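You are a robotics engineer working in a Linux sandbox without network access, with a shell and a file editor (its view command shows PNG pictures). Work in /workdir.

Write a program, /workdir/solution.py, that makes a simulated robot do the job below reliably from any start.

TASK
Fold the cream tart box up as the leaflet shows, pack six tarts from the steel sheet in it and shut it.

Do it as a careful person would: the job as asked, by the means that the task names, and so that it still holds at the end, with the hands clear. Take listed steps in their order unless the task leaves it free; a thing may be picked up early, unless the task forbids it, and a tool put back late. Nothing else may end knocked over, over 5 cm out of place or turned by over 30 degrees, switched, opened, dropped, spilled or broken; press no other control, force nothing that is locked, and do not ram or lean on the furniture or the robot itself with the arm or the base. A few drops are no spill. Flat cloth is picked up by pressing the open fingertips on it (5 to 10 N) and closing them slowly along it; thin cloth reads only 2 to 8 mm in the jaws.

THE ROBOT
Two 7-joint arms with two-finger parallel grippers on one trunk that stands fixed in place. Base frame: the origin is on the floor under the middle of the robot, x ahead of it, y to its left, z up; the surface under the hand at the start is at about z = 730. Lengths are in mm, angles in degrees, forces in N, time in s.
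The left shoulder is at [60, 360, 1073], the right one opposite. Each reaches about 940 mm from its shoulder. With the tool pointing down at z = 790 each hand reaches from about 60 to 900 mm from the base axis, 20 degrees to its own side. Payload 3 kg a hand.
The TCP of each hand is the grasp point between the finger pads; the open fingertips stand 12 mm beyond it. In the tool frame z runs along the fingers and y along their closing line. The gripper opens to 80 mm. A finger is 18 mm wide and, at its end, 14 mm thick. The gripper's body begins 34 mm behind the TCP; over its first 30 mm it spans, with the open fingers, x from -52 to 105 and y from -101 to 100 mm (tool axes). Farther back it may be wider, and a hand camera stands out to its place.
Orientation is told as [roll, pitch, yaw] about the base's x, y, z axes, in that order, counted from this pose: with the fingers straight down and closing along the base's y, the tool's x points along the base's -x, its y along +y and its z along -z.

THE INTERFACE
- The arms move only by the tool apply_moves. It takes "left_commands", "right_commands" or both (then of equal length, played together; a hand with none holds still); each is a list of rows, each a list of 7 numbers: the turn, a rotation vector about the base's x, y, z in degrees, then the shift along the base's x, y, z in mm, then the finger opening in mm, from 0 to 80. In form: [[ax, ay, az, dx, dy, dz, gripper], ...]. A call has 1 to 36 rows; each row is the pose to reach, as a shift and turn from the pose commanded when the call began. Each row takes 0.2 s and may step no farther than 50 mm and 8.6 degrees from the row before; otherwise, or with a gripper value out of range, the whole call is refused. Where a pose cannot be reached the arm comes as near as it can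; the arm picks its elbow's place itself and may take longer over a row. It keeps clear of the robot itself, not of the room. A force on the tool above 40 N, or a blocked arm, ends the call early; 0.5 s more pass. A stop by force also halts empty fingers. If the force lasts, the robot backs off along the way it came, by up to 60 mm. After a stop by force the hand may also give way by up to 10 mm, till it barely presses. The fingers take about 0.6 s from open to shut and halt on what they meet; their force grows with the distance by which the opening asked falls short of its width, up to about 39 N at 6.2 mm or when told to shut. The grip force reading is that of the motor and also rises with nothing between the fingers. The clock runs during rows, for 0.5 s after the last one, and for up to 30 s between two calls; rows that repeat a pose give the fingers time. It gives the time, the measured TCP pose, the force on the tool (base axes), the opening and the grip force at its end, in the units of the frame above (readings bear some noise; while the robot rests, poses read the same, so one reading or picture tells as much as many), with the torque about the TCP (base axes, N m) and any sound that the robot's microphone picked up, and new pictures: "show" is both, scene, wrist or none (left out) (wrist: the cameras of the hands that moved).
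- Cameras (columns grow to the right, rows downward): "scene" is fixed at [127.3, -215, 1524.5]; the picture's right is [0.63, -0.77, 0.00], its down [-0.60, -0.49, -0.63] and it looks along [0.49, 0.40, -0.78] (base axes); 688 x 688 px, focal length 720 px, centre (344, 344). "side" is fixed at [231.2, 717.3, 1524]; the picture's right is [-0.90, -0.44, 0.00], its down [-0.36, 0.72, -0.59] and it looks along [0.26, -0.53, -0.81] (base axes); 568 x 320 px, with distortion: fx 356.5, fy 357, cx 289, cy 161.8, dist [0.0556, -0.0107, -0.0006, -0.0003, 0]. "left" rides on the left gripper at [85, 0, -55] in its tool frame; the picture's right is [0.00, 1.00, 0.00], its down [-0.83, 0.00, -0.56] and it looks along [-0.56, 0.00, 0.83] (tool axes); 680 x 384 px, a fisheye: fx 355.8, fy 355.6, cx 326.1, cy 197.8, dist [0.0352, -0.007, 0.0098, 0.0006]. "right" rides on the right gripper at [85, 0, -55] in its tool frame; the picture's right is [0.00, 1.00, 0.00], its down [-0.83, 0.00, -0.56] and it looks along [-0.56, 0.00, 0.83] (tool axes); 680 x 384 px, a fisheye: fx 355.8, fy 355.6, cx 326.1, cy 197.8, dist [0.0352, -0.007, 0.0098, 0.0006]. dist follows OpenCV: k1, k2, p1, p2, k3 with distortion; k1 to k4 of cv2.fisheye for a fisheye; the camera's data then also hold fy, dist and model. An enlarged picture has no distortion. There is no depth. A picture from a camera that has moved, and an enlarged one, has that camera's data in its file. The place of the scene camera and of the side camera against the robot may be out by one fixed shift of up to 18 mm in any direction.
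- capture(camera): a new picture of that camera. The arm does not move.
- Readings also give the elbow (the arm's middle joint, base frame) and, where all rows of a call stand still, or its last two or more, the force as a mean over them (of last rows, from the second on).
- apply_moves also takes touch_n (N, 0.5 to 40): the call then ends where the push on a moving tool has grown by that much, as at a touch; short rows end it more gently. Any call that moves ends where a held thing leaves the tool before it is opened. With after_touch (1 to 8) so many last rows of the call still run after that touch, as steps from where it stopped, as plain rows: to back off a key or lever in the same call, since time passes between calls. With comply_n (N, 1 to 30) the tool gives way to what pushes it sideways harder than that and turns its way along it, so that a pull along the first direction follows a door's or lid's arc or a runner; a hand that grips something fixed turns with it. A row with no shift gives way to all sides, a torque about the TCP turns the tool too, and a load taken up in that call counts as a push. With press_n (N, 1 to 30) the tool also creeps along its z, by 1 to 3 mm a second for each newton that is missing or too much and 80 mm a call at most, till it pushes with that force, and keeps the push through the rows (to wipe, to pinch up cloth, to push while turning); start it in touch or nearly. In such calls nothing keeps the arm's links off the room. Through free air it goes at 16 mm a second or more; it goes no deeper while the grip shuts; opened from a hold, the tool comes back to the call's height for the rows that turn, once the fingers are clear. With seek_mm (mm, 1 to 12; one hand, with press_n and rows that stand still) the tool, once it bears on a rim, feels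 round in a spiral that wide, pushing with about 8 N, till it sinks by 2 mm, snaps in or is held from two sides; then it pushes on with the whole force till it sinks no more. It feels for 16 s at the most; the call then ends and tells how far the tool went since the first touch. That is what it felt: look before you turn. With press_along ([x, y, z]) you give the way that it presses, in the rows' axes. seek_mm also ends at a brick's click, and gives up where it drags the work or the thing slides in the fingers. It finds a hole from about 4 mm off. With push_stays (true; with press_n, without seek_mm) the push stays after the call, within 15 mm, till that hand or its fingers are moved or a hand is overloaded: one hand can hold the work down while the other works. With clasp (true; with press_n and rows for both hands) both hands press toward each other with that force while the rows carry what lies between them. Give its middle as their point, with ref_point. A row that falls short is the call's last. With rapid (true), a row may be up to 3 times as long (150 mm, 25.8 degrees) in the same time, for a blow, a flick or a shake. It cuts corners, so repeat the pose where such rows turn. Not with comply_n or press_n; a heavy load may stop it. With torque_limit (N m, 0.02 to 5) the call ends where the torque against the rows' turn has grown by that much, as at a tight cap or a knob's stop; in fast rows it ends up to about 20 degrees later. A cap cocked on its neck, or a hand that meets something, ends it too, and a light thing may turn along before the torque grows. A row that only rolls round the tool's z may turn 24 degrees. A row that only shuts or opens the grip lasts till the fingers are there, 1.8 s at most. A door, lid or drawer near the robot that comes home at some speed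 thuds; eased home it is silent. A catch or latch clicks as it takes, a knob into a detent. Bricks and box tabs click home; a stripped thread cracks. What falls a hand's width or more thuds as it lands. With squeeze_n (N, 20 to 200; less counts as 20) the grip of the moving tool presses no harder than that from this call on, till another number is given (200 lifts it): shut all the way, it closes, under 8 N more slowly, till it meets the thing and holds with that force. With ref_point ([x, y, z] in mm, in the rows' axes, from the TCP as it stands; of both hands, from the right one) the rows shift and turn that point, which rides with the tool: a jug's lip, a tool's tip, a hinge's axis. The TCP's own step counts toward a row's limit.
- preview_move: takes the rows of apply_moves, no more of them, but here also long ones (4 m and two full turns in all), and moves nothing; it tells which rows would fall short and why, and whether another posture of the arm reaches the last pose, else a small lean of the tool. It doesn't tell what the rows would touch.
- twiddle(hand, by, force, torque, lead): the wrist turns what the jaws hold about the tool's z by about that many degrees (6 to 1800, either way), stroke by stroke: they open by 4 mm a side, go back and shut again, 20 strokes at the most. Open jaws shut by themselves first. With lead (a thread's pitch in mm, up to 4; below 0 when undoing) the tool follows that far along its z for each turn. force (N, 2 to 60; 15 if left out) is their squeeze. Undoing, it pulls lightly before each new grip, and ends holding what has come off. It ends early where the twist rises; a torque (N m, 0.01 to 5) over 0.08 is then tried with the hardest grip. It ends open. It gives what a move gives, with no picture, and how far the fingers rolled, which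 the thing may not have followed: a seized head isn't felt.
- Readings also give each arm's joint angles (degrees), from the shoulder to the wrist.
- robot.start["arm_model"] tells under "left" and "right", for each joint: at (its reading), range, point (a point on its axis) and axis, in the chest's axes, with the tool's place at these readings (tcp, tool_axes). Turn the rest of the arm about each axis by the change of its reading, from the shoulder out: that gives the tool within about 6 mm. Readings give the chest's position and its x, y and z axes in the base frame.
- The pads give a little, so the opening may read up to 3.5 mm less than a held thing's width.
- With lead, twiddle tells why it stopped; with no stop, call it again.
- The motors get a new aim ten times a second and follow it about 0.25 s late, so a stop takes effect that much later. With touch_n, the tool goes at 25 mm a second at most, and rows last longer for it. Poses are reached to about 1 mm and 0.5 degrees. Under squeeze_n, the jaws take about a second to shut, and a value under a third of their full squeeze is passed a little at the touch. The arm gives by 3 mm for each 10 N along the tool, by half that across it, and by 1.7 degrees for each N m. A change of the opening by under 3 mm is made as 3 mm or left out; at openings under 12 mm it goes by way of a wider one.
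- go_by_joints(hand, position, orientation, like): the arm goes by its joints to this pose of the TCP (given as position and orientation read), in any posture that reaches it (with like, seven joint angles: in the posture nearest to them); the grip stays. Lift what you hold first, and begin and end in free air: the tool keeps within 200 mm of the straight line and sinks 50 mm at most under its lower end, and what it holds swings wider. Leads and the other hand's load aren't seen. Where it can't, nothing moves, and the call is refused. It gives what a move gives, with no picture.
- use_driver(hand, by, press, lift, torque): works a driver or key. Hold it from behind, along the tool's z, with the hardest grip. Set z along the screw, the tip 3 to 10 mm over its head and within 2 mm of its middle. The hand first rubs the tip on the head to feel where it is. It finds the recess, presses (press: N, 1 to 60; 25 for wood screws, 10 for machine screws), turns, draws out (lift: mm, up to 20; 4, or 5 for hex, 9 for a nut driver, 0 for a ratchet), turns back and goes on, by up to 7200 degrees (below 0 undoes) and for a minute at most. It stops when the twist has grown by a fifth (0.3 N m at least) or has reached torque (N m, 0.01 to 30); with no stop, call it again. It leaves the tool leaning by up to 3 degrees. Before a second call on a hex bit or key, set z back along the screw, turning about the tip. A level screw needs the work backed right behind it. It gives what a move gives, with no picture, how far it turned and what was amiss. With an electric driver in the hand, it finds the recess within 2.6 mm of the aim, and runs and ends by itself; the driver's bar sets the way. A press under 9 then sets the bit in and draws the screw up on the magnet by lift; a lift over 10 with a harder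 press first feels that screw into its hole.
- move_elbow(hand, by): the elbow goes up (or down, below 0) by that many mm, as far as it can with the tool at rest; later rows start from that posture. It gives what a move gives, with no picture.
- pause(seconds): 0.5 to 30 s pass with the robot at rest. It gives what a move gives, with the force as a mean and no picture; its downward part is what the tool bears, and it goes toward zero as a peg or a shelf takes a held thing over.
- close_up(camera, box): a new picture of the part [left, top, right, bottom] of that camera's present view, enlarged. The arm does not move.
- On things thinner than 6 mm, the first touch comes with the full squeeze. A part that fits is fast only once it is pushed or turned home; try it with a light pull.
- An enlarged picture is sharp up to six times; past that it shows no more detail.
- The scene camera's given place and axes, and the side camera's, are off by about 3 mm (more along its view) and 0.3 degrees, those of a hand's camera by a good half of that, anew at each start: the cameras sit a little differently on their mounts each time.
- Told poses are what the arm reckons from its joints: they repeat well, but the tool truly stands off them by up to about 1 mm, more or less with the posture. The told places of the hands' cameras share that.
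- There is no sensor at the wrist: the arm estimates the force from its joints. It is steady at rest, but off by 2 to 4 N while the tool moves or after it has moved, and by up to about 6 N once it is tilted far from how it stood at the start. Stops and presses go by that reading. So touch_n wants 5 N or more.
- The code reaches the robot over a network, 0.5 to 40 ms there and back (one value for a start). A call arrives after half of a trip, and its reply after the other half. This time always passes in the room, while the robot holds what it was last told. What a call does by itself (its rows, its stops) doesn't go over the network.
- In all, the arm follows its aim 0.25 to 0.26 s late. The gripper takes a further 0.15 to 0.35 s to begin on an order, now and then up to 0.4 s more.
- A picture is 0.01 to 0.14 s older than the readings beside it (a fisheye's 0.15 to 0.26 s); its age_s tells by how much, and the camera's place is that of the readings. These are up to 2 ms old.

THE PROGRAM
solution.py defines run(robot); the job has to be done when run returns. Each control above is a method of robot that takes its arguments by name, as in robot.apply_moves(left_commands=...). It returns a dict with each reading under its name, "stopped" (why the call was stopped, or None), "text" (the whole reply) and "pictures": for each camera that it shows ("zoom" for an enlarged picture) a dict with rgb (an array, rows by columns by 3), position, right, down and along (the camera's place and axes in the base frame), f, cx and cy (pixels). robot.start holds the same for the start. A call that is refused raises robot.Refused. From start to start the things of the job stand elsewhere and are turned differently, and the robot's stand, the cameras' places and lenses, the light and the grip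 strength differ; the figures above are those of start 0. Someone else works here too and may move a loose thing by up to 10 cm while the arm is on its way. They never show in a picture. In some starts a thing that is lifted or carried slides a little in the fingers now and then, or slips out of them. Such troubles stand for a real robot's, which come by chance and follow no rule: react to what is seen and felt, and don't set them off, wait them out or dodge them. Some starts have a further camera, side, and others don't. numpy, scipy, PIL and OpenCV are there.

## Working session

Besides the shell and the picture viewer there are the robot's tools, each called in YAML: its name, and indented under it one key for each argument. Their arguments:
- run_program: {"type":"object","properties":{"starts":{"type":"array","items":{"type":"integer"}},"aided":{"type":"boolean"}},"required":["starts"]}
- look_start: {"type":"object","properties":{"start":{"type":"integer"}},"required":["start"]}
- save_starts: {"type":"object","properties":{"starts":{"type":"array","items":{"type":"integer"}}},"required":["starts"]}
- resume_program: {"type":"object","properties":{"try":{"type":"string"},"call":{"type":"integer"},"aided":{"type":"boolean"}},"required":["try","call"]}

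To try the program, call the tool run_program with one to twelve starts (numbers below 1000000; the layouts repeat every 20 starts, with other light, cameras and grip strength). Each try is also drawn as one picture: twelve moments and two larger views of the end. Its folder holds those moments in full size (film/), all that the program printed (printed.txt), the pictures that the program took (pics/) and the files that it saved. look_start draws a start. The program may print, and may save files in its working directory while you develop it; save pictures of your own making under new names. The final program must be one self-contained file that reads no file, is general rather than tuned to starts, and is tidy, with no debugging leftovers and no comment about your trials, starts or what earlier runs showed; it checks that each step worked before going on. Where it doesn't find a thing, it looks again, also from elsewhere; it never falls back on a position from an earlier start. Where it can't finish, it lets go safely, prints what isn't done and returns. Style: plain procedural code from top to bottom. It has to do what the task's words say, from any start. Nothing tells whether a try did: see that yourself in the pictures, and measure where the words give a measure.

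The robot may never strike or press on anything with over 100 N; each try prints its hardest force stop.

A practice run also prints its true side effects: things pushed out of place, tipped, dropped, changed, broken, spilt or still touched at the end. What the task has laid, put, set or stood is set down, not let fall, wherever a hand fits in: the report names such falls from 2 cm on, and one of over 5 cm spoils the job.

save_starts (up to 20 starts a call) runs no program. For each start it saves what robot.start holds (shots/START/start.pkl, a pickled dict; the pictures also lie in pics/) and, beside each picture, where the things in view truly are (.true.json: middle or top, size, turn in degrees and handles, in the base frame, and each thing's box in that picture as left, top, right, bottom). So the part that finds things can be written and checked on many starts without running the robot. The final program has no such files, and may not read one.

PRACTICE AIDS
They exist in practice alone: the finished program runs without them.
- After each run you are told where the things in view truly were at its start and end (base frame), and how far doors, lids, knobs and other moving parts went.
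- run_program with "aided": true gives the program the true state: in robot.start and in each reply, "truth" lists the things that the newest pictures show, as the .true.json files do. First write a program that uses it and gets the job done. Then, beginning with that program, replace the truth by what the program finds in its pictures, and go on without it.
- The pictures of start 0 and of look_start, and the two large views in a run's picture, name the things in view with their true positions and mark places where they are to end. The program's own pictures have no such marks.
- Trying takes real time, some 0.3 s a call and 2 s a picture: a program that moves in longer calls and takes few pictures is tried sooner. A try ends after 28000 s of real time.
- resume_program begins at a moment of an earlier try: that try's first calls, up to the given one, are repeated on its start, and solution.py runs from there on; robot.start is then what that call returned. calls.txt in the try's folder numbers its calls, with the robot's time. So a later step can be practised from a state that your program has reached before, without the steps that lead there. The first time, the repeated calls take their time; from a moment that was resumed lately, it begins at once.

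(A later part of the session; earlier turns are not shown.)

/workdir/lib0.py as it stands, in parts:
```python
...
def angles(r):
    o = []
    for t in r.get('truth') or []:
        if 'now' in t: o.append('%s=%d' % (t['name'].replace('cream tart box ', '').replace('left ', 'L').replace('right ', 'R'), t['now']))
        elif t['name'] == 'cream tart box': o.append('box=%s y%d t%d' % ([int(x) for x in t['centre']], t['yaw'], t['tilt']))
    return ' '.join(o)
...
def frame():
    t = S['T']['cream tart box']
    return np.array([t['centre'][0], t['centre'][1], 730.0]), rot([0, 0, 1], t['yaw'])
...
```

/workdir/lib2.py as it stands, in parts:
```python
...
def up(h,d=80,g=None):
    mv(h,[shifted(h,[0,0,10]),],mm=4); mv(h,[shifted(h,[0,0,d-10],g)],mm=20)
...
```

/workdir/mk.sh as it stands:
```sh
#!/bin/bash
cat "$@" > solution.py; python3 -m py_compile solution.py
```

View /workdir/pics/m.png

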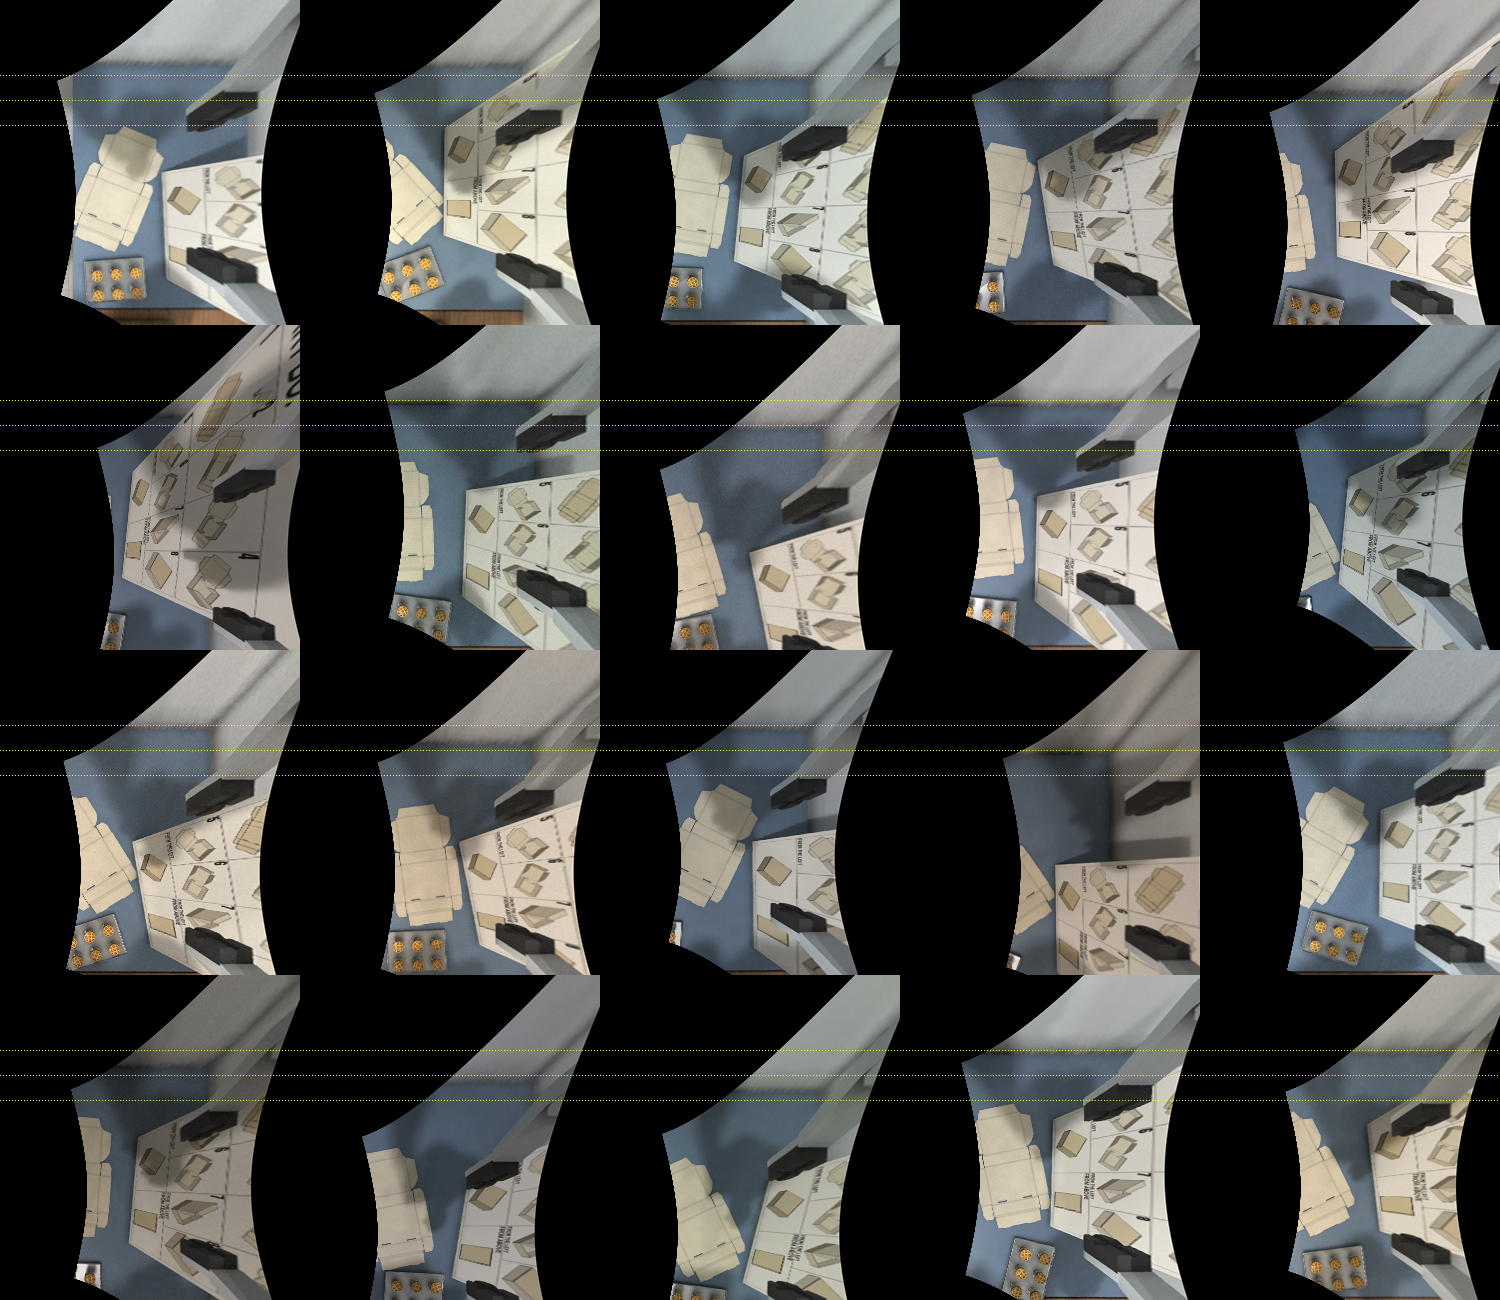

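```bash
mkdir -p /workdir/src /workdir/old; cd /workdir; mv e[0-9]*.py old/; cp lib*.py old/
cat > src/a_motion.py <<'E'
"""Fold the cream tart box as the leaflet shows, pack six tarts in it and shut it.

The hand cameras track a hinged model of the box by its outline against the blue mat. Each crease
is over-bent and held, because card springs back, while the other hand pins the box down.

Box frame: the origin is on the table under the middle of the base, y points to the lid, z up.
A hand pose is (TCP, tool axes as columns, finger opening). Lengths are in mm, angles in degrees.
"""
import cv2
import numpy as np
from scipy.optimize import least_squares
from scipy.sparse import csr_matrix
from scipy.sparse.csgraph import dijkstra
from scipy.spatial.transform import Rotation

X, Y, Z = np.eye(3)
HANDS = ('left', 'right')
OTHER = {'left': 'right', 'right': 'left'}
SIDE = {'left': 1, 'right': -1}
MID_YAW = {'left': -49, 'right': 65}
TOOL_DOWN = np.diag([-1.0, 1.0, -1.0])
TABLE = 730.0
CARD = 2.9
TIP = (0, 0, 12)
TIP_FRONT = (-9, 0, 12)
TIP_BACK = (9, 0, 12)

S = {}


class Trouble(Exception):
    """A step did not go as planned and may be tried again."""


class Unfinished(Exception):
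    """The job cannot be finished."""


# ---------------------------------------------------------------- geometry

def unit(v):
    return np.asarray(v, float) / np.linalg.norm(v)


def rot(axis, degrees):
    return Rotation.from_rotvec(unit(axis) * np.radians(degrees)).as_matrix()


def sin(degrees):
    return np.sin(np.radians(degrees))


def cos(degrees):
    return np.cos(np.radians(degrees))


def wrapped(degrees):
    return (degrees + 180) % 360 - 180


def leaning(camera_side, lean=0):
    """Tool axes with the fingers down, the camera on the given side and the hand leaning to it."""
    side = unit(camera_side)
    z = -side * sin(lean) - Z * cos(lean)
    x = side * cos(lean) - Z * sin(lean)
    return np.stack([x, np.cross(z, x), z], 1)


def to_world(points, box=None):
    box = box or S['box']
    return np.asarray(points, float) @ rot(Z, box['yaw']).T + [box['x'], box['y'], TABLE]


def to_box(points, box=None):
    box = box or S['box']
    return (np.asarray(points, float) - [box['x'], box['y'], TABLE]) @ rot(Z, box['yaw'])


def at(place, axes, opening, point=TIP, box=None):
    """The hand pose that puts a point of the tool on a place given in the box frame."""
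    box = box or S['box']
    axes = rot(Z, box['yaw']) @ axes
    return to_world(place, box) - axes @ np.asarray(point, float), axes, opening


def above(x, y, height, yaw, opening=80):
    """A pose in the base frame with the fingers down and their tips at a height over the table."""
    return np.array([x, y, TABLE + height + TIP[2]]), rot(Z, yaw) @ TOOL_DOWN, opening


# ---------------------------------------------------------------- moving the arms

def reading(hand, name):
    return np.array(S['reply'][hand + '_' + name], float)


def measured(hand):
    turn = Rotation.from_euler('xyz', reading(hand, 'orientation'), degrees=True).as_matrix()
    return reading(hand, 'position'), turn @ TOOL_DOWN


def tip_height(hand):
    position, axes = measured(hand)
    return (position + axes @ TIP)[2] - TABLE


def box_force(hand):
    return reading(hand, 'contact_force') @ rot(Z, S['box']['yaw'])


def sync(*hands):
    """Count further rows from where the hands are measured to be."""
    for hand in hands:
        S['aim'][hand] = measured(hand) + (S['aim'][hand][2],)


def shifted(hand, shift, opening=None):
    position, axes, now = S['aim'][hand]
    return position + np.asarray(shift, float), axes, now if opening is None else opening


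def rows_through(start, poses, mm, degrees):
    rows = []
    for end in poses:
        turn = Rotation.from_matrix(end[1] @ start[1].T).as_rotvec()
        steps = max(np.linalg.norm(end[0] - start[0]) / mm, np.degrees(np.linalg.norm(turn)) / degrees)
        count = max(1, int(np.ceil(steps - 1e-6)))
        for t in np.arange(1, count + 1) / count:
            rows.append((start[0] + (end[0] - start[0]) * t,
                         Rotation.from_rotvec(turn * t).as_matrix() @ start[1],
                         start[2] + (end[2] - start[2]) * t))
        start = end
    return rows


def move_both(ways, mm=40, degrees=8, **options):
    """Move each given hand through its poses. Raises Trouble where the robot stops or falls short."""
    rows = {hand: rows_through(S['aim'][hand], poses, mm, degrees) for hand, poses in ways.items()}
    count = max(len(r) for r in rows.values())
    for hand in rows:
        rows[hand] += rows[hand][-1:] * (count - len(rows[hand]))
    for first in range(0, count, 36):
        commands = {}
        for hand in rows:
            origin, axes, _ = S['aim'][hand]
            commands[hand + '_commands'] = [
                np.r_[Rotation.from_matrix(a @ axes.T).as_rotvec(degrees=True), p - origin, np.clip(g, 0, 80)].tolist()
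                for p, a, g in rows[hand][first:first + 36]]
            S['aim'][hand] = rows[hand][first:first + 36][-1]
        reply = S['reply'] = S['robot'].apply_moves(**commands, **options)
        short = any(np.linalg.norm(measured(hand)[0] - S['aim'][hand][0]) > 16 for hand in rows)
        if reply['stopped'] or short:
            sync(*HANDS)
            raise Trouble(reply['stopped'] or 'a hand fell short of its aim')


def move(hand, poses, **options):
    move_both({hand: poses}, **options)


def pause(seconds):
    S['reply'] = S['robot'].pause(seconds=seconds)


def yaw_of(hand, axes):
    """The hand's turn about the vertical, counted within the range of its wrist."""
    return MID_YAW[hand] + wrapped(np.degrees(np.arctan2(-axes[1, 0], -axes[0, 0])) - MID_YAW[hand])


def arm_points(hand, joints):
    """The TCP and the tool axes at these joint angles."""
    model = S['arms'][hand]
    points = np.array(list(model['point']) + [model['tcp']], float)
    axes = np.array(model['axis'], float)
    tool = np.array(model['tool_axes'], float).T
    for i in range(7):
        turn = rot(axes[i], joints[i] - model['at'][i])
        points[i + 1:] = (points[i + 1:] - points[i]) @ turn.T + points[i]
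        axes[i + 1:] = axes[i + 1:] @ turn.T
        tool = turn @ tool
    return points[7] + S['chest'], tool


def right_posture(hand):
    """Bring the elbow back upright if it has drifted, so that the arms can work close together."""
    if abs(reading(hand, 'joint angles')[2]) < 8:
        return
    position, axes, opening = S['aim'][hand]
    low, high = np.array(S['arms'][hand]['range'], float).T
    bearing = np.degrees(np.arctan2(position[1] - S['shoulder'][hand][1], position[0] - S['shoulder'][hand][0]))
    guess = [-SIDE[hand] * bearing, 25, 0, 120, 0, 40, SIDE[hand] * (yaw_of(hand, axes) - bearing)]

    def misfit(joints):
        tcp, tool = arm_points(hand, joints)
        return np.r_[tcp - position, 300 * Rotation.from_matrix(tool @ axes.T).as_rotvec(), joints[2]]

    joints = least_squares(misfit, np.clip(guess, low + 1, high - 1), bounds=(low, high), xtol=1e-4).x
    orientation = Rotation.from_matrix(axes @ TOOL_DOWN).as_euler('xyz', degrees=True)
    try:
        S['reply'] = S['robot'].go_by_joints(hand=hand, position=position.tolist(),
                                             orientation=orientation.tolist(), like=joints.tolist())
    except S['robot'].Refused:
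        return
    sync(hand)


def route(hand, goal, height):
    """Up to a height, across with the wrist turning inside its range, and down to the goal."""
    position, axes, opening = S['aim'][hand]
    z = max(position[2], goal[0][2], TABLE + height + TIP[2])
    z_from, z_to = max(position[2], TABLE + height + TIP[2]), max(goal[0][2], TABLE + height + TIP[2])
    poses = [(np.r_[position[:2], z_from], axes, opening)] if z_from > position[2] + 1 else []
    first, last = yaw_of(hand, axes), yaw_of(hand, goal[1])
    if abs(last - first) > 120:
        for t in (1 / 3, 2 / 3):
            between = position + (goal[0] - position) * t
            poses.append((np.r_[between[:2], z], rot(Z, first + (last - first) * t) @ TOOL_DOWN, goal[2]))
    poses.append((np.r_[goal[0][:2], z_to], goal[1], goal[2]))
    return poses + [goal] * 3


def go(goals, height=90):
    """Bring hands to their goals through free air, with the fingertips at least this high on the way."""
    move_both({hand: route(hand, goal, height) for hand, goal in goals.items()})
    sync(*goals)
E
cat > src/t_survey.py <<'E'
def run(robot):
    import json
    S.update(robot=robot, reply=robot.start, aim={}, arms=robot.start['arm_model'], chest=np.array(robot.start['chest position']))
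    S['shoulder']={h:np.array(S['arms'][h]['point'][0])+S['chest'] for h in HANDS}
    for h in HANDS: S['aim'][h]=measured(h)+(80,)
    T={}
    def snap(h):
        r=robot.capture(camera=h)
        for t in r['truth']: T[t['name']]=t
        b=T.get('cream tart box',{}); print(h,b.get('centre'),b.get('yaw'),[t['centre'][:2] for t in r['truth'] if t['name']=='tart'][:6],reading(h,'joint angles').round())
        json.dump({'truth':r['truth'],'hand':h,'p':measured(h)[0].tolist(),'R':measured(h)[1].tolist()},open('snap%d.json'%S.setdefault('n',0),'w')); S['n']+=1
    go({'left':above(480,420,290,-90),'right':above(480,-150,290,90)},270)
    snap('left'); snap('right')
    b=T['cream tart box']; c=np.array(b['centre'][:2])+60*np.array([-sin(b['yaw']),cos(b['yaw'])])
    x=np.clip(c[0],400,520)
    go({'right':above(480,-250,290,90)},270)
    go({'left':above(x,c[1]-150,290,90)},270); snap('left')
    go({'left':above(x,min(c[1]+150,480),290,-90)},270); snap('left')
    go({'left':above(450,500,290,-90)},270)
    go({'right':above(x,c[1]-170,290,90)},270); snap('right')
    go({'right':above(x,c[1]-170,290,-90)},270)
    go({'right':above(x,min(c[1]+60,250),290,-90)},270); snap('right')
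    print(S['reply']['text'])
E
./mk.sh src/a_motion.py src/t_survey.py
```

```text
(no output)
```

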